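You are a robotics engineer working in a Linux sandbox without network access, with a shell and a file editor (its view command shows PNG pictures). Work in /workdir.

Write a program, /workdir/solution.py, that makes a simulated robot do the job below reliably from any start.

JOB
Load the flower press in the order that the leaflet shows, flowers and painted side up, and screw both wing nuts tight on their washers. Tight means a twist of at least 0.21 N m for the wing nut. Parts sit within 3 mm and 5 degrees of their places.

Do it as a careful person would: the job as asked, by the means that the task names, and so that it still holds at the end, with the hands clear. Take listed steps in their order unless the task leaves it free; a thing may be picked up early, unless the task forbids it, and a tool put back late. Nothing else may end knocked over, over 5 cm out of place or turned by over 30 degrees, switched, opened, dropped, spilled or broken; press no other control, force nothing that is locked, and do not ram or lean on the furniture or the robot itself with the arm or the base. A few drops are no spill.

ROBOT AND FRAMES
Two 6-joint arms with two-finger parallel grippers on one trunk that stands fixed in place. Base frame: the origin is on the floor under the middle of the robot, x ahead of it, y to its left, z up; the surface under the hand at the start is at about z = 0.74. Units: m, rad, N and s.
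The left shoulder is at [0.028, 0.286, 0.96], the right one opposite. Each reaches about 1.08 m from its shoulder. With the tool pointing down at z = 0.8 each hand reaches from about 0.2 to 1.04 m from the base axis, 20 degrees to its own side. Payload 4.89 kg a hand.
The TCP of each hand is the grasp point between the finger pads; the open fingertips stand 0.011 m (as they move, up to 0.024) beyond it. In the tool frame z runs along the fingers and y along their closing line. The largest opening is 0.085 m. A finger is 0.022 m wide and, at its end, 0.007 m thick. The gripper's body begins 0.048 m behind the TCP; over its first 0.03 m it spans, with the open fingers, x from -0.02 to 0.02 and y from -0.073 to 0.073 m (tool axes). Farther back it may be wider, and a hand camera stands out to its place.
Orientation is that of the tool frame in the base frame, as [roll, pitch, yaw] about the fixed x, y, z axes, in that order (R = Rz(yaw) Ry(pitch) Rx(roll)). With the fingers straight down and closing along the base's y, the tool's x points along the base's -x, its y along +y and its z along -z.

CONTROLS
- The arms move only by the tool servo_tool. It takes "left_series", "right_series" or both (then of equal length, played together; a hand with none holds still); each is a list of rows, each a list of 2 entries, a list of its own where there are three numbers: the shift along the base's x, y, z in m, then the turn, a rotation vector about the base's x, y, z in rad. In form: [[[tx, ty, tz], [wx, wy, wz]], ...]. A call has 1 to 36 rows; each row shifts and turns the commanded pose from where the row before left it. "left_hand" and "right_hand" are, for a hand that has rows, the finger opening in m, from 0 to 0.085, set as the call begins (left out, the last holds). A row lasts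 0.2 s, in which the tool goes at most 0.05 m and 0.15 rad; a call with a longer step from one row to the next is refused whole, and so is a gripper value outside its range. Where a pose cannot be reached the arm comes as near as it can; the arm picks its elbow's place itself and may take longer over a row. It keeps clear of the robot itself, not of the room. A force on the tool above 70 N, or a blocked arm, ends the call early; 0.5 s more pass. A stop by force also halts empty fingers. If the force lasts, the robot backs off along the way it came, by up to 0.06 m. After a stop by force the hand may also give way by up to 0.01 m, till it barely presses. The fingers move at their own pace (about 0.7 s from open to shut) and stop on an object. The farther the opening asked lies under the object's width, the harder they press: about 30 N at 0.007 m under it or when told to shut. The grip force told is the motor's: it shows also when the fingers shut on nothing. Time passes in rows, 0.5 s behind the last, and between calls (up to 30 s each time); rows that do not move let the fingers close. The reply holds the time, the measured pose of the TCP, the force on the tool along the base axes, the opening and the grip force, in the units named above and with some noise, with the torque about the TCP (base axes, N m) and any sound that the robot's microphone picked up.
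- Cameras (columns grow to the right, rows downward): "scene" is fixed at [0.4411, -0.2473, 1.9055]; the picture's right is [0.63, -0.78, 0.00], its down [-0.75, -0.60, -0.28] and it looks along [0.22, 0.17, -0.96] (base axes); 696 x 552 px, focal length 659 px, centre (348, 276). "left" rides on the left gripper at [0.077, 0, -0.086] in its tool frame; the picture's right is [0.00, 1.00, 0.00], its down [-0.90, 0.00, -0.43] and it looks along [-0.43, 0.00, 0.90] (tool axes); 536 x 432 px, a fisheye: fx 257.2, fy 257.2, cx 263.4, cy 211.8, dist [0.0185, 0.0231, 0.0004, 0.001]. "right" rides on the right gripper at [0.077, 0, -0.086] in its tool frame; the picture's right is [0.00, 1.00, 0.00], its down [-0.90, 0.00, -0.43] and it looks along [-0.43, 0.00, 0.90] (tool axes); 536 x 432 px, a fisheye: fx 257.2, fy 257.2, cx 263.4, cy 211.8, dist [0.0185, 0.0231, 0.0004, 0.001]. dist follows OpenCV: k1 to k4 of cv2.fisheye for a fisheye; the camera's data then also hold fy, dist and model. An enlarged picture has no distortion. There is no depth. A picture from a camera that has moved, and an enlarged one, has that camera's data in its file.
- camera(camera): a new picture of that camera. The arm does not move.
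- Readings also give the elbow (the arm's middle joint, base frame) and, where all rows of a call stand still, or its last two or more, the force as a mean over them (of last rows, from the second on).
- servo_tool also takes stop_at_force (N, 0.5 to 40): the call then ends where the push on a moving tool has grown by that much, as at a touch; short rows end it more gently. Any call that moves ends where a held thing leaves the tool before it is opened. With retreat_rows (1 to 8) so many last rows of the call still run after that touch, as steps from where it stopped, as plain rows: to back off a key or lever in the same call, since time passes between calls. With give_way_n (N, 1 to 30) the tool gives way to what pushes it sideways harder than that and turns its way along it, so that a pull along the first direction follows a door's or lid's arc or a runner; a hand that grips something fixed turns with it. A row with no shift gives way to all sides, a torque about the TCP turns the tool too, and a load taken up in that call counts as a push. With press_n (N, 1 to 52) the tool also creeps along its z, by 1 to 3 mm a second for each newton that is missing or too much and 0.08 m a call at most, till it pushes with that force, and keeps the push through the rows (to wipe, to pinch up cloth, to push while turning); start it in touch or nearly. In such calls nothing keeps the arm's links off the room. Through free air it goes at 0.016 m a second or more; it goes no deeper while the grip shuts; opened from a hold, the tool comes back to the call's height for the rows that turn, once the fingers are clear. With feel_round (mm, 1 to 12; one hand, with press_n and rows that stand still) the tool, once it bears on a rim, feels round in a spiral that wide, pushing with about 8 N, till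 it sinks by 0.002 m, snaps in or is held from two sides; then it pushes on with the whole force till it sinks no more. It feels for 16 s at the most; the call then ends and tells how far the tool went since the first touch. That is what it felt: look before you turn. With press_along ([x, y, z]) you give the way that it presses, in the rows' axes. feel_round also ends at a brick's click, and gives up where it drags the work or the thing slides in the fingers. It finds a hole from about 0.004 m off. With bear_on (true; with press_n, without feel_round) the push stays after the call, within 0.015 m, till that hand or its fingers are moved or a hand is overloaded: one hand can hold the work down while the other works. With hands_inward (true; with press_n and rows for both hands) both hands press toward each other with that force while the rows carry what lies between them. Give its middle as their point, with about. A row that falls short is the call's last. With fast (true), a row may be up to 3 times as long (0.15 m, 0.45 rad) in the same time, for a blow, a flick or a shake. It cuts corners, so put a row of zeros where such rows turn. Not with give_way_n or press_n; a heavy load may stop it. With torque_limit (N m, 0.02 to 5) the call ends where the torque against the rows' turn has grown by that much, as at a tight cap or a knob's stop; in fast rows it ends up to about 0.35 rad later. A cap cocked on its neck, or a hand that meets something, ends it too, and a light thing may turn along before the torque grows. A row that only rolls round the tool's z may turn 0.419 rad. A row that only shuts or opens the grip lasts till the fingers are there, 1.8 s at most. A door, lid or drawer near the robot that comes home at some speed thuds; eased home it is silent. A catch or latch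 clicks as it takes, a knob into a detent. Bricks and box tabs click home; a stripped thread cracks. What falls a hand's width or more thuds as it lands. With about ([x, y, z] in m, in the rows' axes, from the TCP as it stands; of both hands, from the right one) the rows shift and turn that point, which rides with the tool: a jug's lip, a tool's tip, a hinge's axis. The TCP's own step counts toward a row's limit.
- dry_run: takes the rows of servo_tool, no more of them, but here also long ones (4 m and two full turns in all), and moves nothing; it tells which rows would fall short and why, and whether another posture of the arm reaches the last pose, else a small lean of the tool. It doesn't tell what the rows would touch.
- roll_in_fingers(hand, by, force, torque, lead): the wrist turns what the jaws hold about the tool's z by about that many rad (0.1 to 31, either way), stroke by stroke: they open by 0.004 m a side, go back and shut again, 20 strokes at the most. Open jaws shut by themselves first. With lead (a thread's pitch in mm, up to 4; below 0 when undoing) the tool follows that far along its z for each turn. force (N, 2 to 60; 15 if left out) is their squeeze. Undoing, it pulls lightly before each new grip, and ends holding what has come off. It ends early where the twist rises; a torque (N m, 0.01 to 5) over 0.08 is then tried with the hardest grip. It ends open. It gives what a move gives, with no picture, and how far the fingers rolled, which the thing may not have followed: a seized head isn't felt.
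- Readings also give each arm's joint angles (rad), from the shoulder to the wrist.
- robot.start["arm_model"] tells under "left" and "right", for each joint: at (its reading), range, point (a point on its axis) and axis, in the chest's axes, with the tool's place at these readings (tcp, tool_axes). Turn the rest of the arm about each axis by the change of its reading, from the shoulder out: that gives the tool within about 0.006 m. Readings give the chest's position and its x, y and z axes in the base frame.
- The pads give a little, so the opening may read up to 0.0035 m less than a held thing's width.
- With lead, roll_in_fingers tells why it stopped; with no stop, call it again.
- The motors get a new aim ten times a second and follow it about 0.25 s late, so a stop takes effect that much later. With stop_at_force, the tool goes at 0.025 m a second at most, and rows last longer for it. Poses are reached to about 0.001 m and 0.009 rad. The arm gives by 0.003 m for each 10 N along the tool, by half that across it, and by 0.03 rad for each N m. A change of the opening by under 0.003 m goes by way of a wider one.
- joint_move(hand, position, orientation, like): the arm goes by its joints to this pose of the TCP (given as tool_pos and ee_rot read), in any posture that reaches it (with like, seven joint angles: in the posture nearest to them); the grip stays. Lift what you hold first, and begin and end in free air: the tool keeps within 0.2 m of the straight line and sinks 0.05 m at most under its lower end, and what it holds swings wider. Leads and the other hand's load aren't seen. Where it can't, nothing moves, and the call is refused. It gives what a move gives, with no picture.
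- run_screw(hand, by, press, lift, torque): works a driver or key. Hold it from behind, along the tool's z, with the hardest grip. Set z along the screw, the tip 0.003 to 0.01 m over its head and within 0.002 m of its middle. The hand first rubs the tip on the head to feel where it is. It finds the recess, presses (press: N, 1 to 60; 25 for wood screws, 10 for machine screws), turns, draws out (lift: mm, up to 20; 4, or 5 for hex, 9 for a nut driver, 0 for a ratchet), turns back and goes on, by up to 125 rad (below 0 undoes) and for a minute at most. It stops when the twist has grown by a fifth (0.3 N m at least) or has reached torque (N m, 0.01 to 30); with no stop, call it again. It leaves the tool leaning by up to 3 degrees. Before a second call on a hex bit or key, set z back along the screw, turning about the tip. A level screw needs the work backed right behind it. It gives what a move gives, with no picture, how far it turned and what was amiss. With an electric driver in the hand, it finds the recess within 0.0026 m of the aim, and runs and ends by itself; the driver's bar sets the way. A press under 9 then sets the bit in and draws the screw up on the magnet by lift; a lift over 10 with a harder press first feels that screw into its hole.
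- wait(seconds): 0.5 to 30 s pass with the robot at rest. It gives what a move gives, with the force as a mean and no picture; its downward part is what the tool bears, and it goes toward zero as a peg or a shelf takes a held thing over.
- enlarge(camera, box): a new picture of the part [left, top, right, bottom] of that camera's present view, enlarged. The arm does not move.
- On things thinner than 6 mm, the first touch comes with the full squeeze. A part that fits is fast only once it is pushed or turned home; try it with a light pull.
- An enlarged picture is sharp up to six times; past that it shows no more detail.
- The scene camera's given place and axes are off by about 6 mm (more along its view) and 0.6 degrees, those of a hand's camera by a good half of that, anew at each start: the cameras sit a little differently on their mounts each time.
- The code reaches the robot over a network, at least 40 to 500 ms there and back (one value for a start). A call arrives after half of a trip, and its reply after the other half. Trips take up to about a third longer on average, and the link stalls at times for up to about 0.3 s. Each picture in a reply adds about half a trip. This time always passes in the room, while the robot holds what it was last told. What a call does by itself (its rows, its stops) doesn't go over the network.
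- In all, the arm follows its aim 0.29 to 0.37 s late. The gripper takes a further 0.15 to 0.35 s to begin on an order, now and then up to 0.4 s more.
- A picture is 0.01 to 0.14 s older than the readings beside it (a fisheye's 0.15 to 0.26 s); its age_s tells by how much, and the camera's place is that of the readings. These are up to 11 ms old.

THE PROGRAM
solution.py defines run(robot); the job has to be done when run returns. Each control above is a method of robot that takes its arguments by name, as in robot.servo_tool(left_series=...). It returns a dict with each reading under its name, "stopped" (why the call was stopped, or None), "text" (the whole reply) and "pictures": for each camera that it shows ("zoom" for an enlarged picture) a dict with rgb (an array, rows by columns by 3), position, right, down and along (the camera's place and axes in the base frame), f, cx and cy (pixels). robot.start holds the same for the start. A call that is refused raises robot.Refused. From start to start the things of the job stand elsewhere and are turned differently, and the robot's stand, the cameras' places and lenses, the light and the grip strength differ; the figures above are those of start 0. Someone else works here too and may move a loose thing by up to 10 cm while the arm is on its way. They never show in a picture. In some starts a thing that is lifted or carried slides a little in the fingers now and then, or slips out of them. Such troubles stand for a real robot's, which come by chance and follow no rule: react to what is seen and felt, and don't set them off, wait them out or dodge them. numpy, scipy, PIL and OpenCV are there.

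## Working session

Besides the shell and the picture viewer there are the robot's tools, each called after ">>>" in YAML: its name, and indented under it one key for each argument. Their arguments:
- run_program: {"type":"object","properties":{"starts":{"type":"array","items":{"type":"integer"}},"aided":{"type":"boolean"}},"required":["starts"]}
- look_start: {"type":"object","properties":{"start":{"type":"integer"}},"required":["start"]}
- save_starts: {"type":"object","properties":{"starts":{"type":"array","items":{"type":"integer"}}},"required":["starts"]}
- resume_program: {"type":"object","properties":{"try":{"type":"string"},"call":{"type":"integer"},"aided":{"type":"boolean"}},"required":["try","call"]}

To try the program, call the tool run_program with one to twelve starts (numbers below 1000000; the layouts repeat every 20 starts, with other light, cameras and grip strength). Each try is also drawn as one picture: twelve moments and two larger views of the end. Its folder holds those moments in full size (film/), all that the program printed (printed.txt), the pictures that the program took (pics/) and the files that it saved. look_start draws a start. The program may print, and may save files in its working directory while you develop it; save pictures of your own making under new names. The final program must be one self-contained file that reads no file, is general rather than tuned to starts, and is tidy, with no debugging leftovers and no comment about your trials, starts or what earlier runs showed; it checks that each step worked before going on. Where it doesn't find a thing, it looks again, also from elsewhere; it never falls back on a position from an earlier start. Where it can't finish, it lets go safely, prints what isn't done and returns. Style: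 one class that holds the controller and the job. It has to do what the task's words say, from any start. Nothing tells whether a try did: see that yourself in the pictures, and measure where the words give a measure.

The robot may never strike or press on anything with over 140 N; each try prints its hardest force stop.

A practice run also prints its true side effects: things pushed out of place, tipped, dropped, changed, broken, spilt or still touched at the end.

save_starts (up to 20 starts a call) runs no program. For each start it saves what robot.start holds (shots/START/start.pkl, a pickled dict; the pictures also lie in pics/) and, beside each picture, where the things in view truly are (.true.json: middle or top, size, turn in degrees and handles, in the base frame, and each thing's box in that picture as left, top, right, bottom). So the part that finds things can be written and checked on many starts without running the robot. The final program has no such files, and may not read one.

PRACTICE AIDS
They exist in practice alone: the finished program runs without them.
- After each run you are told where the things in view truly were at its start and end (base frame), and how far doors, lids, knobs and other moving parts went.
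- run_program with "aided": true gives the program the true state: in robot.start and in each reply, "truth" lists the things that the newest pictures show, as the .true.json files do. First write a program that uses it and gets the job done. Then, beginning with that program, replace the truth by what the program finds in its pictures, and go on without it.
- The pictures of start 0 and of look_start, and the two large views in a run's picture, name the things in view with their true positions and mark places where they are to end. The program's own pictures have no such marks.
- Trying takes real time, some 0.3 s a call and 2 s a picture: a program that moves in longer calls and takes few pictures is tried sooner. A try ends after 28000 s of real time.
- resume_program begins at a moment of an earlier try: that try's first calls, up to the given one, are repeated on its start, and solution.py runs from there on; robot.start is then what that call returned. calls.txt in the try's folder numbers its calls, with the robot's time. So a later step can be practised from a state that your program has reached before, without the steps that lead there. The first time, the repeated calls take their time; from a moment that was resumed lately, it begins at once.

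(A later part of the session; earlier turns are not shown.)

```bash
cd /workdir; sed -n 1,420p dev/main.py
```

```text
"""Load the flower press in the leaflet's order and screw both wing nuts tight."""
import time
from collections import namedtuple
from itertools import islice, product

import cv2
import numpy as np
from scipy.spatial.transform import Rotation

# Steps 2 to 9 of the leaflet, from the bottom up; washers and wing nuts follow.
LAYERS = ("spacer", "flower blotter", "pink blotter", "spacer",
          "flower blotter", "pink blotter", "spacer", "top board")

# The kit's measures (m). A thing's pose is that of its top face, a nut's that of its hub's top.
TABLE_Z = 0.74
BASE_SIZE = (0.190, 0.090)
BASE_Z = TABLE_Z + 0.016
BASE_BEVEL = 0.0006
BOLT_X = 0.070
BOLT_LENGTH = 0.0445
BOLT_TIP_RADIUS = 0.002
SHEET_SIZE = (0.168, 0.054)
SHEET_HOLE_RADIUS = 0.00375
WASHER_RADIUS = 0.00895
HUB_RADIUS = 0.00646
BORE_RADIUS = 0.00336
WING_WIDTH = 0.0028
WING_CORNERS = ((0.0155, 0.001), (0.0161, 0.00725), (0.0138, 0.00935), (0.0103, 0.0094))
THICKNESS = {"spacer": 0.004, "flower blotter": 0.002, "pink blotter": 0.002, "top board": 0.009,
             "washer": 0.0016, "wing nut": 0.008}
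TRAY_REST_Z = TABLE_Z + 0.0215

WOOD_EDGE = np.array([1.0, 0.0, -1.0])

# Screwing: the twist aimed at (N m), the push that keeps the base from turning along (N), the headings
# between which the wrist strokes, and the opening at which the fingers pass round the wings.
TWIST = 0.34
HOLD_DOWN = 22
STROKE_START, STROKE_END = 1.75, -1.65
ROUND_WINGS = 0.044

SIDE = {"left": 1, "right": -1}
REACH = 0.895
FAR_SIDE = 0.46
TRAVEL_Z = 0.845
ARM_GIVE = 0.0003
STILL = [[0.0, 0.0, 0.0], [0.0, 0.0, 0.0]]
FINGERS_DOWN = np.diag([-1.0, 1, -1, 1])
FIXED = 1e-6
ALL_YAWS = np.radians(np.arange(-90, 90, 3))

Edges = namedtuple("Edges", "points part pixels across found")


class Setback(Exception):
    """A step did not go as it should and has to be started afresh."""


# ---------------------------------------------------------------- geometry

def frame(position=(0, 0, 0), yaw=0.0):
    return nudge(np.r_[position, 0, 0, yaw])


def nudge(step):
    """The pose given by a shift and a rotation vector."""
    pose = np.eye(4)
    pose[:3, :3] = cv2.Rodrigues(np.array(step[3:6], float))[0]
    pose[:3, 3] = step[:3]
    return pose


def tipping(roll=0.0, pitch=0.0):
    return nudge((0, 0, 0, roll, pitch, 0))


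def tool_frame(position, yaw=0.0):
    """Fingers down, closing across the heading yaw, the camera behind them."""
    return frame(position, yaw) @ FINGERS_DOWN


def eye_over(point, tool_z, yaw=0.0):
    """The tool pose at that height that puts the camera straight over a point."""
    return tool_frame((point[0] + 0.077 * np.cos(yaw), point[1] + 0.077 * np.sin(yaw), tool_z), yaw)


def step_between(start, end):
    """Shift and rotation vector, in base axes, that lead from one pose to another."""
    turn = Rotation.from_matrix(end[:3, :3] @ start[:3, :3].T).as_rotvec()
    return np.r_[end[:3, 3] - start[:3, 3], turn]


def shifted(pose, shift):
    return frame(shift) @ pose


def at_height(pose, z):
    return shifted(pose, (0, 0, z - pose[2, 3]))


def apply(pose, points):
    return np.asarray(points) @ pose[:3, :3].T + pose[:3, 3]


def inverse(pose):
    return np.linalg.inv(pose)


def distance(one, other):
    return np.linalg.norm(one[:3, 3] - other[:3, 3])


def yaw_of(pose):
    return np.arctan2(pose[1, 0], pose[0, 0])


def heading_of(tool):
    return yaw_of(-tool)


def tilt_of(pose):
    return np.arccos(min(1.0, abs(pose[2, 2])))


def facing(pose, yaw):
    """A symmetric thing's pose, turned half round if it then points nearer to yaw."""
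    return pose if np.cos(yaw_of(pose) - yaw) >= 0 else pose @ frame(yaw=np.pi)


def fingertip(opening):
    """How far the fingertips stand beyond the TCP."""
    return np.interp(opening, [0.018, 0.032, 0.054, 0.068, 0.085], [0.0243, 0.0232, 0.0201, 0.0166, 0.011])


def rows_through(poses, pace):
    """Rows that lead from pose to pose in straight lines, by at most pace (m) each."""
    rows = []
    for start, end in zip(poses, poses[1:]):
        step = step_between(start, end)
        count = int(np.ceil(max(1, np.linalg.norm(step[:3]) / pace, np.linalg.norm(step[3:]) / 0.14)))
        rows += [(step / count).reshape(2, 3).tolist()] * count
    return rows


def rising_row(rise):
    return [[[0.0, 0.0, float(rise)], [0.0, 0.0, 0.0]]]


def rolling_rows(angle, pace):
    count = int(np.ceil(max(1, abs(angle) / pace)))
    return [[[0.0, 0.0, 0.0], [0.0, 0.0, float(angle / count)]]] * count


# ---------------------------------------------------------------- pictures

def project(view, points, camera=None):
    """Pixels at which a view shows points of the base frame."""
    camera = view["camera"] if camera is None else camera
    x, y, z = np.moveaxis((np.asarray(points) - camera[:3, 3]) @ camera[:3, :3], -1, 0)
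    if view["dist"] is None:
        scale = 1 / np.maximum(z, 1e-6)
    else:
        radius = np.hypot(x, y)
        angle = np.arctan2(radius, z)
        scale = angle * np.polyval(np.r_[view["dist"][::-1], 1], angle ** 2) / np.maximum(radius, 1e-12)
    return np.stack([x * scale, y * scale], -1) * view["focal"] + view["centre"]


def sample(image, pixels):
    pixels = np.asarray(pixels, np.float32)
    return cv2.remap(image, pixels[..., 0], pixels[..., 1], cv2.INTER_LINEAR)


def covered(view, pose, size=SHEET_SIZE):
    """The view with one more rectangle that hides what lies behind it."""
    return dict(view, covers=view["covers"] + [(pose, size)])


def in_sight(view, points, margin=3):
    """Which points lie in the picture, behind neither the gripper nor a cover."""
    pixels = project(view, points)
    height, width = view["image"].shape[:2]
    clear = np.all((pixels > margin) & (pixels < np.array([width, height]) - 1 - margin), -1)
    if view["dist"] is not None:
        clear &= np.linalg.norm(pixels - view["centre"], axis=-1) < 0.535 * width
    to_tool = inverse(view["tool"])
    eye = apply(to_tool, view["camera"][:3, 3])
    ray = apply(to_tool, points) - eye
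    spare = 0.55 / view["focal"][0]
    for x in (0.011 + spare, 0.0, -0.011 - spare):
        share = (x - eye[0]) / np.minimum(ray[..., 0], -1e-9)
        y, z = np.abs(eye[1] + share * ray[..., 1]), eye[2] + share * ray[..., 2]
        finger = (z < fingertip(view["opening"]) + spare) & (y > view["opening"] / 2 - spare) & (y < 0.08)
        clear &= ~((share < 1) & (finger | (z < -0.052)))
    for pose, size in view["covers"]:
        eye = apply(inverse(pose), view["camera"][:3, 3])
        ray = apply(inverse(pose), points) - eye
        hit = eye[:2] - ray[..., :2] * (eye[2] / np.minimum(ray[..., 2:], -1e-9))
        clear &= np.any(np.abs(hit) > np.array(size) / 2 + 0.0008, -1)
    return clear


def tones(rgb):
    """Lightness, redness and yellowness of each pixel; the grey table has none of the last two."""
    logs = np.log(rgb + 6)
    return logs.mean(-1), logs[..., 0] - logs[..., 1], logs[..., 1] - logs[..., 2]


def grey_gains(rgb):
    """The gains that make a picture's table a mid grey: the commonest hue, cooler ones preferred to wood."""
    height, width = rgb.shape[:2]
    part = rgb[:height * 3 // 5, width // 5:-width // 5].astype(np.float32)
    light, red, yellow = tones(part)
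    bright = light > 4.3
    hues = np.linspace(-0.3, 0.3, 61)
    counts = np.histogram2d(red[bright], yellow[bright], [np.r_[hues - 0.005, 0.305]] * 2)[0]
    counts = cv2.GaussianBlur(counts, (0, 0), 1.5) * np.exp(-(hues[:, None] + hues) / 0.2)
    row, column = np.unravel_index(counts.argmax(), counts.shape)
    grey = bright & (np.hypot(red - hues[row], yellow - hues[column]) < 0.06)
    return (145 / np.median(part[grey], axis=0)).astype(np.float32)


def exposure(rgb):
    """How much brighter than usual the grey in a picture is."""
    light, red, yellow = tones(rgb[::3, ::3])
    grey = (np.abs(red) < 0.1) & (np.abs(yellow) < 0.1) & (light > 4.4)
    return np.exp(np.median(light[grey])) / 156 if grey.mean() > 0.1 else 1.0


def likeness(rgb, kind):
    """How much each pixel looks like the top of that kind of thing, from 0 to 1."""
    light, red, yellow = tones(rgb)
    if kind == "spacer":
        return np.exp(-(red - 0.31) ** 2 / (2 * 0.07 ** 2) - (yellow - 0.36) ** 2 / (2 * 0.13 ** 2))
    if kind == "pink blotter":
        return np.clip((red - 0.08) / 0.08, 0, 1) * np.clip((0.05 - yellow) / 0.08, 0, 1) * (yellow > -0.35)
    if kind == "base":
        return np.clip((red - 0.1) / 0.1, 0, 1) * np.clip((yellow - 0.08) / 0.1, 0, 1)
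    if kind == "top board":
        return np.clip(-7.4 * red - 0.4, 0, 1) * (yellow > 0.05)
    if kind == "wing nut":
        return np.clip((yellow - 0.6 * np.maximum(red, 0.2) - 0.2) / 0.3, 0, 1) * (red > -0.05) * (light > 3.3)
    grey = np.exp(-(red ** 2 + yellow ** 2) / (2 * 0.1 ** 2))
    if kind == "flower blotter":
        petal = ((yellow < -0.25) | (yellow > 0.8)) & (light > 4)
        return np.maximum(grey * np.clip((light - 4.9) / 0.35, 0, 1), petal)
    return grey


def find_rectangles(view, kind, size, near, radius, yaws, pixel, least):
    """Level rectangles round near that stand out in their kind's colour, the clearest first.

    Of the base only the margin counts that the stack leaves free, and it has the table round it.
    """
    def box_sum(layers, size):
        box = tuple(2 * round(side / pixel / 2 - 0.5) + 1 for side in size)
        return cv2.boxFilter(layers, -1, box, normalize=False), np.prod(box)

    half = round((radius + 0.6 * size[0] + 0.01) / pixel)
    steps = np.arange(-half, half + 1) * pixel
    places = np.stack(np.broadcast_arrays(steps[None, :], steps[:, None], 0.0), -1) + near
    rgb = sample(view["image"], project(view, places))
    seen = in_sight(view, places) & (rgb.max(-1) > 30)
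    inside = likeness(rgb, kind)
    around = 1 - likeness(rgb, "table") if kind == "base" else inside
    layers = np.dstack([inside * seen, seen, around * seen]).astype(np.float32)
    best, best_yaw = np.zeros(seen.shape, np.float32), np.zeros(seen.shape)
    for yaw in yaws:
        turn = cv2.getRotationMatrix2D((half, half), np.degrees(yaw), 1)
        turned = cv2.warpAffine(layers, turn, seen.shape)
        inner, inner_area = box_sum(turned, size)
        ring, ring_area = box_sum(turned, np.add(size, 0.016))
        ring, ring_area = ring - inner, ring_area - inner_area
        if kind == "base":
            stack, stack_area = box_sum(turned, SHEET_SIZE)
            inner, inner_area = inner - stack, inner_area - stack_area
        contrast = (inner[..., 0] / np.maximum(inner[..., 1], 0.8 * inner_area)
                    - ring[..., 2] / np.maximum(ring[..., 1], 1)) * (ring[..., 1] > 0.5 * ring_area)
        contrast = cv2.warpAffine(contrast.astype(np.float32), turn, seen.shape,
                                  flags=cv2.INTER_LINEAR | cv2.WARP_INVERSE_MAP)
        best_yaw[contrast > best] = yaw
        best = np.maximum(best, contrast)
    best[(np.linalg.norm(places - near, axis=-1) > radius) | (places[..., 0] > 0.86)] = 0
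    while best.max() > least:
        _, peak, _, (column, row) = cv2.minMaxLoc(best)
        pose = frame(places[row, column], best_yaw[row, column])
        yield pose, peak
        best[np.all(np.abs(apply(inverse(pose), places)[..., :2]) < np.add(size, 0.01) * 0.7, -1)] = 0


# ---------------------------------------------------------------- outlines
# An outline is a list of parts for a given eye; a part holds points with their
# outward and lengthwise directions.

def rectangle_sides(size, z=0.0):
    sides = []
    for sign in (-1, 1):
        sides.append([(x, sign * size[1] / 2, z, 0, sign, 0, 1, 0, 0)
                      for x in np.linspace(-1, 1, 41) * (size[0] / 2 - 0.006)])
        sides.append([(sign * size[0] / 2, y, z, sign, 0, 0, 0, 1, 0)
                      for y in np.linspace(-1, 1, 21) * (size[1] / 2 - 0.006)])
    return [np.reshape(side, (-1, 3, 3)) for side in sides]


def circle(radius, count, centre=(0, 0, 0), hole=False):
    angle = (np.arange(count) + 0.5) * 2 * np.pi / count
    out = np.c_[np.cos(angle), np.sin(angle), 0 * angle]
    return np.stack([centre + radius * out, -out if hole else out, np.cross([0, 0, 1], out)], 1)


def faces(part, eye):
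    """Where the wall under an edge is turned to the eye."""
    return np.sum((eye - part[:, 0]) * part[:, 1], -1) > 0


def base_outline(eye):
    return [side[~faces(side, eye)] for side in rectangle_sides(np.array(BASE_SIZE) - BASE_BEVEL, -BASE_BEVEL)]


def sheet_outline(kind):
    """Sides and holes. A blotter's wall has the colour of its top, so there the lower edge shows."""
    def outline(eye):
        parts = rectangle_sides(SHEET_SIZE) + [circle(SHEET_HOLE_RADIUS, 16, (x, 0, 0), hole=True)
                                               for x in (-BOLT_X, BOLT_X)]
        for part in parts:
            part[faces(part, eye), 0, 2] = -THICKNESS[kind] * ("blotter" in kind)
        return parts
    return outline


def bolt_outline(eye):
    return np.split(circle(BOLT_TIP_RADIUS, 32), 4)


def washer_outline(eye):
    parts = []
    for top in (circle(WASHER_RADIUS, 64), circle(BORE_RADIUS, 32, hole=True)):
        top[faces(top, eye), 0, 2] = -THICKNESS["washer"]
        parts += [top[top[:, 0, 0] < 0], top[top[:, 0, 0] > 0]]
    return parts


def nut_outline(eye):
    """From above: the hub's rim to both sides of the wings, the bore and the wings' flanks."""
    rim = circle(HUB_RADIUS, 48)
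    flanks = [(end * x, side * WING_WIDTH / 2, 0.007, 0, side, 0, 1, 0, 0)
              for end, side, x in product((-1, 1), (-1, 1), np.linspace(0.009, 0.0145, 5))]
    return [rim[rim[:, 0, 1] > 0.0025], rim[rim[:, 0, 1] < -0.0025],
            circle(BORE_RADIUS, 24, hole=True), np.reshape(flanks, (-1, 3, 3))]


def held_nut_outline(eye):
    """What shows between shut fingers: the corners of both wings and the hub's foot."""
    def corners(end, chosen):
        return np.reshape([(end * x, y, z, end, 0, 0, 0, 1, 0)
                           for x, z in chosen for y in (-0.0005, 0, 0.0005)], (-1, 3, 3))
    foot = circle(HUB_RADIUS, 64, (0, 0, -THICKNESS["wing nut"]))
    return [corners(-1, WING_CORNERS[:3]), corners(1, WING_CORNERS[2:]),
            foot[(foot[:, 0, 0] < -0.003) & (np.abs(foot[:, 0, 1]) > 0.0022)]]


# ---------------------------------------------------------------- edge fitting

def find_edges(view, outline, pose, reach, falling=None):
    """Look across an outline for the picture's edges, reach pixels to either side.

    With falling, only edges count where that mix of colours drops outward.
    Returns None if too little of the outline is in sight.
    """
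    parts = outline(apply(inverse(pose), view["camera"][:3, 3]))
    edge, part = np.concatenate(parts), np.repeat(np.arange(len(parts)), [len(part) for part in parts])
    shown = in_sight(view, apply(pose, edge[:, 0]), reach + 3)
    edge, part = edge[shown], part[shown]
    if len(edge) < 12:
        return None
    pixels = project(view, apply(pose, edge[:, 0]))
    outward, along = (project(view, apply(pose, edge[:, 0] + 1e-4 * edge[:, k])) - pixels for k in (1, 2))
    along /= np.linalg.norm(along, axis=1, keepdims=True)
    across = along[:, ::-1] * [1, -1]
    across *= np.where(np.sum(across * outward, 1, keepdims=True) < 0, -1, 1)
    steps = np.arange(-reach - 1.5, reach + 1.6, 0.5)
    lines = pixels[:, None] + across[:, None] * steps[:, None]
    profile = sum(sample(view["smooth"], lines + k * along[:, None]) for k in (-1.2, 0, 1.2)) / 3
    slope, steps = profile[:, 4:] - profile[:, :-4], steps[3:-3]
    strength = np.linalg.norm(slope, axis=2) if falling is None else np.maximum(-slope @ falling, 0)
    before, here, after = strength[:, :-2], strength[:, 1:-1], strength[:, 2:]
    merit = np.sqrt(here) * (here >= before) * (here > after) * np.exp(-0.5 * (steps / reach) ** 2)
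    pick = np.arange(len(edge)), np.argmax(merit, 1)
    bend = np.minimum(before[pick] - 2 * here[pick] + after[pick], -1e-6)
    offset = steps[pick[1]] + 0.25 * (before[pick] - after[pick]) / bend
    return Edges(edge[:, 0], part, pixels + across * offset[:, None], across, (merit[pick] > 0) & (here[pick] > 6))


def edge_misses(view, edges, pose, camera=None):
    """How many pixels the outline at a pose lies beside each edge that was found."""
    beside = project(view, apply(pose, edges.points), camera) - edges.pixels
    return np.sum(beside * edges.across, 1)[edges.found]


def robust_solve(misses, spread, scale, start=0.0):
    """The step that makes misses small, outliers aside, each part kept to about its spread."""
    spread = np.asarray(spread, float)
    step = start / spread
    for _ in range(5):
        miss = misses(step * spread)
        slopes = np.stack([(misses((step + 1e-3 * unit) * spread) - miss) / 1e-3
                           for unit in np.eye(len(step))], 1)
        weighted = slopes.T / (scale ** 2 + miss ** 2)
        step -= np.linalg.solve(weighted @ slopes + np.eye(len(step)), weighted @ miss + step)
    return step * spread


def fit_outline(view, outline, start, spread, reaches, falling=None, parts=3):
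    """Move a pose till its outline lies on the picture's edges.

    Returns the pose and its support: the mean share that lies on edges, over the parts in sight,
    of which there should be at least so many.
    """
    pose, step = start, np.zeros(6)
    for reach in reaches:
```

```bash
cd /workdir; sed -n 420,780p dev/main.py
```

```text
    for reach in reaches:
        edges = find_edges(view, outline, pose, reach, falling)
        if edges is None or edges.found.sum() < 12:
            return start, 0.0
        step = robust_solve(lambda step: edge_misses(view, edges, start @ nudge(step)), spread, reach / 5, step)
        pose = start @ nudge(step)
    on_edge = np.abs(edge_misses(view, edges, pose)) < (0.7 if view["dist"] is not None else 1.2)
    counts = np.bincount(edges.part)
    shares = np.bincount(edges.part[edges.found], on_edge, len(counts))[counts >= 6] / counts[counts >= 6]
    return pose, shares.sum() / max(len(shares), parts)


def best_fit(view, outline, starts, spread, reaches, parts=3):
    """The best supported of the fits from several starts; a later one has to be clearly better."""
    best = (starts[0], 0.0)
    for start in starts:
        fit = fit_outline(view, outline, start, spread, reaches, parts=parts)
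        if fit[1] > best[1] + 0.06:
            best = fit
        if best[1] > 0.82:
            break
    return best


def tipped(view, pose):
    """Poses of a sheet that look much like this level one: lower or higher, and aslant."""
    ray = pose[:3, 3] - view["camera"][:3, 3]
    slants = product((0, -0.3, 0.3, -0.65, 0.65), (0, -0.12, 0.12, -0.28, 0.28), (0, -0.008, -0.018, 0.012, 0.025))
    return [shifted(pose, ray * rise / ray[2]) @ tipping(roll, pitch) for roll, pitch, rise in slants]


def slid(pose, shifts, sinks, pitches):
    """Poses that a held thing may have slid to, the nearest first."""
    slides = sorted(product(shifts, sinks, pitches), key=lambda s: abs(s[0]) + abs(s[1]) + 0.03 * abs(s[2]))
    return [pose @ nudge((x, 0, -z, 0, pitch, 0)) for x, z, pitch in slides]


class FlowerPress:
    """The controller and the job. One hand works at a time while the other waits aside."""

    def __init__(self, robot):
        self.robot = robot
        self.state = robot.start
        self.hand = "left"
        self.mount = {hand: np.eye(4) for hand in SIDE}
        self.balance = {hand: grey_gains(robot.start["pictures"][hand]["rgb"]) for hand in SIDE}
        self.base = None
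        self.stack = 0.0
        self.held = None
        self.source = None
        self.trail = None
        self.fumbles = 0

    def note(self, *words):
        pass

    # ------------------------------------------------------------ moving

    def reading(self, name):
        return self.state[f"{self.hand}_{name}"]

    def tool(self):
        pose = frame(self.reading("tool_pos"))
        pose[:3, :3] = Rotation.from_euler("xyz", self.reading("ee_rot")).as_matrix()
        return pose

    def from_shoulder(self, pose, hand):
        """The level way from an arm's first axis to a pose."""
        axis = np.add(self.robot.start["arm_model"][hand]["point"][0], self.robot.start["chest position"])
        return pose[:2, 3] - axis[:2]

    def stretch(self, pose, hand):
        return np.linalg.norm(self.from_shoulder(pose, hand))

    def servo(self, rows, grip=None, **options):
        """Play rows; returns why they were stopped, or None."""
        if grip is not None:
            options[self.hand + "_hand"] = float(grip)
        for first in range(0, len(rows), 36):
            self.state = self.robot.servo_tool(**{self.hand + "_series": rows[first:first + 36]}, **options)
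            if self.state["stopped"]:
                self.note("stopped:", self.state["stopped"][:90], self.reading("tool_pos"))
                break
        if self.held is not None and "left the tool" in (self.state["stopped"] or ""):
            self.lose_hold()
        return self.state["stopped"]

    def move(self, *poses, pace=0.04, grip=None):
        """Go through free air in straight lines."""
        stopped = self.servo(rows_through([self.tool(), *poses], pace) + [STILL], grip)
        if stopped or distance(self.tool(), poses[-1]) > 0.012:
            raise Setback(stopped or "a pose is out of reach")

    def travel(self, pose, grip=None):
        """Go to a pose by way of a height at which nothing stands in the way."""
        if self.tool()[2, 3] < TRAVEL_Z - 0.008:
            self.move(at_height(self.tool(), TRAVEL_Z), pace=0.025)
        here, high = self.tool(), at_height(pose, max(TRAVEL_Z, pose[2, 3]))
        route = [high, pose] if pose[2, 3] < TRAVEL_Z else [pose]
        if abs(heading_of(here) - heading_of(pose)) > 2.5:
            route.insert(0, tool_frame((here[:3, 3] + high[:3, 3]) / 2, (heading_of(here) + heading_of(pose)) / 2))
        self.move(*route, grip=grip)

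    def carry(self, place):
        """Lift the held thing, gently at first, and take it to a place, with the fingertips above the bolts."""
        thing, goal = self.tool() @ self.held, place @ inverse(self.held)
        clear = BASE_Z + BOLT_LENGTH + fingertip(self.reading("width")) + 0.005 + 0.04 * tilt_of(goal)
        place = shifted(place, (0, 0, max(0, clear - goal[2, 3])))
        free = at_height(thing, np.clip(place[2, 3], thing[2, 3], thing[2, 3] + 0.012))
        high = at_height(thing, max(thing[2, 3], place[2, 3] + 0.06 * tilt_of(thing)))
        half = frame((high[:3, 3] + place[:3, 3]) / 2, (yaw_of(high) + yaw_of(place)) / 2)
        route = [pose @ inverse(self.held) for pose in (thing, free, high, half, place)]
        if self.servo(rows_through(route[:2], 0.006) + rows_through(route[1:], 0.04) + [STILL]):
            raise Setback(self.state["stopped"])

    def advance(self, pose, pace, force):
        """Go straight to a pose or to a touch; returns how far above the pose the tool stays."""
        self.servo(rows_through([self.tool(), pose], pace), stop_at_force=force)
        return self.tool()[2, 3] - pose[2, 3]

    def lower(self, z, pace, force):
        return self.advance(at_height(self.tool(), z), pace, force)

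    def settle(self, pose, within, lever=0.0):
        """Correct the aim till the measured tool stands at the pose; lever is the held thing's half length."""
        for attempt in range(8):
            miss = step_between(self.tool(), pose)
            off = np.linalg.norm(miss[:2]) + lever * abs(miss[5])
            arrived = off < within * (1 + attempt / 6) and abs(miss[2]) < 0.0015
            if arrived or np.linalg.norm(self.reading("wrist_force")) > 4:
                break
            share = 1.0 if np.linalg.norm(miss[:3]) > 0.003 else 0.8
            if self.servo(rows_through([np.eye(4), nudge(share * miss)], 0.02)):
                raise Setback(self.state["stopped"])
        self.note("settled", attempt, np.round(miss * 1000, 1))

    def grip(self, opening):
        self.servo([STILL], opening)

    def park(self):
        self.travel(tool_frame((0.46, SIDE[self.hand] * 0.44, 1.0)))

    def use(self, hand):
        if hand != self.hand:
            self.park()
            self.hand = hand

    # ------------------------------------------------------------ looking

    def as_view(self, picture):
        given = np.eye(4)
        given[:3] = np.c_[picture["right"], picture["down"], picture["along"], picture["position"]]
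        image = picture["rgb"].astype(np.float32) * self.balance[self.hand]
        fisheye = picture.get("model") == "fisheye"
        if fisheye:
            image /= exposure(image)
        return {"image": image, "smooth": cv2.GaussianBlur(image, (0, 0), 0.7),
                "given": given, "camera": given @ self.mount[self.hand],
                "focal": np.array([picture["f"], picture.get("fy", picture["f"])]),
                "centre": np.array([picture["cx"], picture["cy"]]) - 0.5,
                "dist": np.array(picture["dist"]) if fisheye else None,
                "tool": self.tool(), "opening": self.reading("width"), "covers": []}

    def look(self):
        time.sleep(0.2)
        self.state = {**self.state, **self.robot.camera(camera=self.hand)}
        return self.as_view(self.state["pictures"][self.hand])

    def look_from(self, pose):
        """A view from a pose, or from as near to it as the arm reaches; an empty hand opens wide."""
        way = self.from_shoulder(pose, self.hand)
        beyond = max(0, np.linalg.norm(way) - REACH + 0.3 * (pose[2, 3] - TRAVEL_Z))
        self.travel(shifted(pose, np.r_[-beyond * way / np.linalg.norm(way), 0]), 0.085 if self.held is None else None)
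        return self.look()

    def look_closely(self, view, point, half=45):
        """An enlarged picture of a point that the view shows."""
        height, width = view["image"].shape[:2]
        x, y = np.clip(project(view, point), half, [width - half, height - half]).astype(int).tolist()
        reply = self.robot.enlarge(camera=self.hand, box=[x - half, y - half, x + half, y + half])
        return self.as_view(reply["pictures"]["zoom"])

    # ------------------------------------------------------------ the base

    def top(self, above=0.0):
        """The pose of the stack's top face, or of a place above it."""
        return self.base @ frame((0, 0, self.stack + above))

    def bolt(self, end):
        return self.base @ frame((end * BOLT_X, 0, BOLT_LENGTH))

    def fit_base(self, view, pose, sides, sink=FIXED, reaches=(10, 6, 3, 2)):
        """The base's pose near a guess, or None unless so many of its sides show there."""
        view = covered(view, pose @ frame((0, 0, self.stack)))
        pose, support = fit_outline(view, base_outline, pose, [0.004, 0.004, sink, FIXED, FIXED, 0.04],
                                    reaches, WOOD_EDGE, sides)
        self.note("base", np.round(pose[:3, 3], 4), round(yaw_of(pose), 4), "support", round(support, 2), sides)
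        return pose if support > 0.7 else None

    def spot_base(self, view, rough, sides):
        """The base's pose within a few centimetres of a rough one, or None."""
        yaws = yaw_of(rough) + np.radians(np.arange(-6, 7, 2))
        for pose, _ in find_rectangles(view, "base", BASE_SIZE, rough[:3, 3], 0.03, yaws, 0.002, 0.3):
            return self.fit_base(view, pose, sides, 0.005)
        return None

    def look_over(self, base, x):
        """A view from straight above a point of the base's middle line, the base across the picture."""
        heading = yaw_of(facing(base @ frame(yaw=np.pi / 2), 0.6 * SIDE[self.hand]))
        return self.look_from(eye_over(apply(base, (x, 0, 0)), TRAVEL_Z + 0.005, heading))

    def search_base(self):
        """Look over the table for the base and make sure of both its ends from close by."""
        for x, y in ((0.63, 0.0), (0.47, 0.0), (0.72, 0.0), (0.62, 0.14), (0.62, -0.14), (0.45, 0.14), (0.45, -0.14)):
            view = self.look_from(eye_over((x, y), 1.0))
            found = find_rectangles(view, "base", BASE_SIZE, np.array([x, y, BASE_Z]), 0.28, ALL_YAWS, 0.002, 0.45)
            for pose, contrast in islice(found, 2):
                self.note("base contrast", round(contrast, 2))
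                pose = facing(pose, 0.0 if self.base is None else yaw_of(self.base))
                pose = self.spot_base(self.look_over(pose, -BOLT_X), pose, 3)
                if pose is not None and self.fit_base(self.look_over(pose, BOLT_X), pose, 3, 0.005) is not None:
                    self.base = at_height(pose, BASE_Z)
                    return
        raise Setback("the press base is not in sight")

    def calibrate(self, hand):
        """Find how a hand's camera sits on its mount, from views of the base from several sides."""
        self.use(hand)
        self.search_base()
        sightings = []
        for yaw, back, tool_z in ((1.45, 0.03, 0.85), (0.7, 0.05, 0.94), (0.0, 0.05, 0.87),
                                  (-0.7, 0.0, 0.93), (-1.45, 0.02, 0.85)):
            view = self.look_from(eye_over(self.base[:3, 3], tool_z, yaw * SIDE[hand]) @ frame((back, 0, 0)))
            pose = self.spot_base(view, self.base, 2)
            if pose is None:
                raise Setback("the press base has moved")
            sightings.append((view, find_edges(view, base_outline, pose, 2, WOOD_EDGE)))

        def misses(step):
            base = self.base @ frame(step[6:9], step[9])
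            return np.concatenate([edge_misses(view, edges, base, view["given"] @ nudge(step))
                                   for view, edges in sightings])

        spread = [0.005] * 3 + [0.007] * 3 + [0.01, 0.01, 0.00005, 0.05]
        step = np.zeros(len(spread))
        for scale in (10, 2, 0.5, 0.3):
            step = robust_solve(misses, spread, scale, step)
        self.note("calibration", self.hand, np.round(step * 1000, 2), "median miss", np.median(np.abs(misses(step))), np.mean(np.abs(misses(step)) < 0.6))
        if np.mean(np.abs(misses(step)) < 0.6) < 0.85:
            raise Setback("the views of the press base do not agree")
        self.mount[hand] = nudge(step)
        self.base = self.base @ frame((step[6], step[7], 0), step[9])

    def inspect(self, x):
        """Measure the base from above a point of it, searching for it if it has moved; returns the view."""
        for _ in range(2):
            view = self.look_over(self.base, x)
            pose = self.fit_base(view, self.base, 3)
            if pose is not None:
                self.base = pose
                return view
            self.search_base()
        raise Setback("the press base cannot be measured")

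    def measure_bolt(self, end):
        view = self.inspect(end * BOLT_X)
        rough = self.bolt(end)
        starts = [shifted(rough, (x, y, 0)) for x, y in product((0, -0.0012, 0.0012), repeat=2)]
        tip, support = best_fit(self.look_closely(view, rough[:3, 3]), bolt_outline, starts,
                                [0.001, 0.001, FIXED, FIXED, FIXED, FIXED], (8, 5, 3), 4)
        self.note("bolt", np.round(tip[:3, 3], 4), np.round((tip - rough)[:3, 3] * 1000, 2), "support", round(support, 2))
        return (tip if support > 0.7 else rough)[:3, 3]

    # ------------------------------------------------------------ finding loose things

    def spot(self, view, kind, near, radius):
        """Rough poses of things of a kind round the point near, the likeliest first."""
        close = radius < 0.1
        if kind in LAYERS:
            size, yaws, pixel, least = SHEET_SIZE, ALL_YAWS, 0.002, 0.3 if close else 0.4
        elif kind == "washer":
            size, yaws, pixel, least = (0.013, 0.013), [0.0], 0.0005 if close else 0.001, 0.55
        else:
            size, yaws, pixel, least = (0.031, 0.007), ALL_YAWS[::2 if close else 5], 0.0005 if close else 0.001, 0.15
        found = list(islice(find_rectangles(view, kind, size, near, radius, yaws, pixel, 0.5 * least), 3))
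        self.note(kind, [(np.round(p[:2, 3], 3).tolist(), round(yaw_of(p), 2), round(c, 2)) for p, c in found])
        return [pose for pose, contrast in found if contrast > least]

    def find(self, kind, hands):
        """Look over the table, first where a part was lost; the hand that finds one stays in use."""
        level = TABLE_Z + 0.012 if kind == "wing nut" else TRAY_REST_Z + THICKNESS[kind]
        spots = [(hand, (x, SIDE[hand] * y), 1.0, 0.36)
                 for x, y in ((0.57, 0.30), (0.68, 0.26), (0.43, 0.24)) for hand in hands]
        trail, self.trail = self.trail, None
        if trail is not None:
            spots.insert(0, (self.hand, trail.mean(0), 0.98, 0.26))
        for hand, (x, y), tool_z, radius in spots:
            self.use(hand)
            found = self.spot(self.look_from(eye_over((x, y), tool_z)), kind, np.array([x + 0.03, y, level]), radius)
            if trail is not None:
                found.sort(key=lambda rough: np.linalg.norm(trail - rough[:2, 3], axis=1).min() > 0.04)
            for rough in found:
                if self.stretch(rough, hand) < REACH + 0.02 and not self.on_bolt(kind, rough):
                    thing = self.measure_sheet(kind, rough) if kind in LAYERS else self.measure_small(kind, rough)
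                    if thing is not None:
                        return thing
        raise Setback(f"no {kind} is in sight")

    def on_bolt(self, kind, pose):
        """Whether a washer or a nut, seen at a rough pose, may be one that is already fitted."""
        return kind not in LAYERS and any(np.linalg.norm((pose - self.bolt(end))[:2, 3]) < 0.03 for end in (-1, 1))

    def measure_sheet(self, kind, rough):
        """A sheet from straight above, level or aslant; None if it does not show there."""
        for _ in range(3):
            rough = facing(rough, 0.0)
            view = self.look_from(tool_frame(np.r_[rough[:2, 3], TRAVEL_Z], yaw_of(rough)))
            found = self.spot(view, kind, rough[:3, 3], 0.04)
            if not found:
                return None
            before, rough = rough, facing(found[0], yaw_of(rough))
            if distance(before, rough) < 0.015:
                break
        sheet, support = best_fit(view, sheet_outline(kind), tipped(view, rough),
                                  [0.004, 0.004, 0.008, 0.06, 0.05, 0.04], (7, 5, 3, 2), 5)
        self.note("sheet", np.round(sheet[:3, 3], 4), round(yaw_of(sheet), 3), "tilt", round(tilt_of(sheet), 3), "support", round(support, 2))
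        if support < 0.72:
            return None
        return sheet if tilt_of(sheet) > 0.06 else frame(sheet[:3, 3], yaw_of(sheet))

    def measure_small(self, kind, rough):
        """A washer or a wing nut from straight above, the hand clear of leaflet and wall; None if it does not show."""
        for _ in range(3):
            x, y = rough[:2, 3]
            heading = -1.5 * np.sign(y) if abs(y) > FAR_SIDE else 1.5 * SIDE[self.hand] * (x > 0.6)
            view = self.look_from(eye_over((x, y), TRAVEL_Z, heading))
            found = self.spot(view, kind, rough[:3, 3], 0.04)
            if not found:
                return None
            before, rough = rough, found[0]
            if distance(before, rough) < 0.012:
                break
        return self.fit_small(view, kind, rough)

    def fit_small(self, view, kind, rough):
        starts = [rough @ frame((x, y, 0)) for y, x in product((0, -0.0015, 0.0015), (0, -0.0015, 0.0015, -0.003, 0.003))]
        outline, turn = (washer_outline, FIXED) if kind == "washer" else (nut_outline, 0.1)
        pose, support = best_fit(self.look_closely(view, rough[:3, 3]), outline, starts,
                                 [0.003, 0.003, 0.01, FIXED, FIXED, turn], (14, 8, 4, 2), 4)
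        self.note("small", kind, np.round(pose[:3, 3], 4), round(yaw_of(pose), 3), "support", round(support, 2))
        return pose if support > 0.6 else None

    # ------------------------------------------------------------ holding

    def take(self, thing, width, opening, depth, least, along=0.0, lean=np.eye(4)):
        """Grip a thing across its width; returns False if the fingers cannot get down beside it.

        The fingertips go depth below its top face, or at least least where they meet something.
        """
        upright = frame(apply(thing, (along, 0, 0))) @ lean @ frame(yaw=yaw_of(thing))
        low, high = np.sort(apply(inverse(upright) @ thing, [(along, -width / 2, 0), (along, width / 2, 0)])[:, 2])
```

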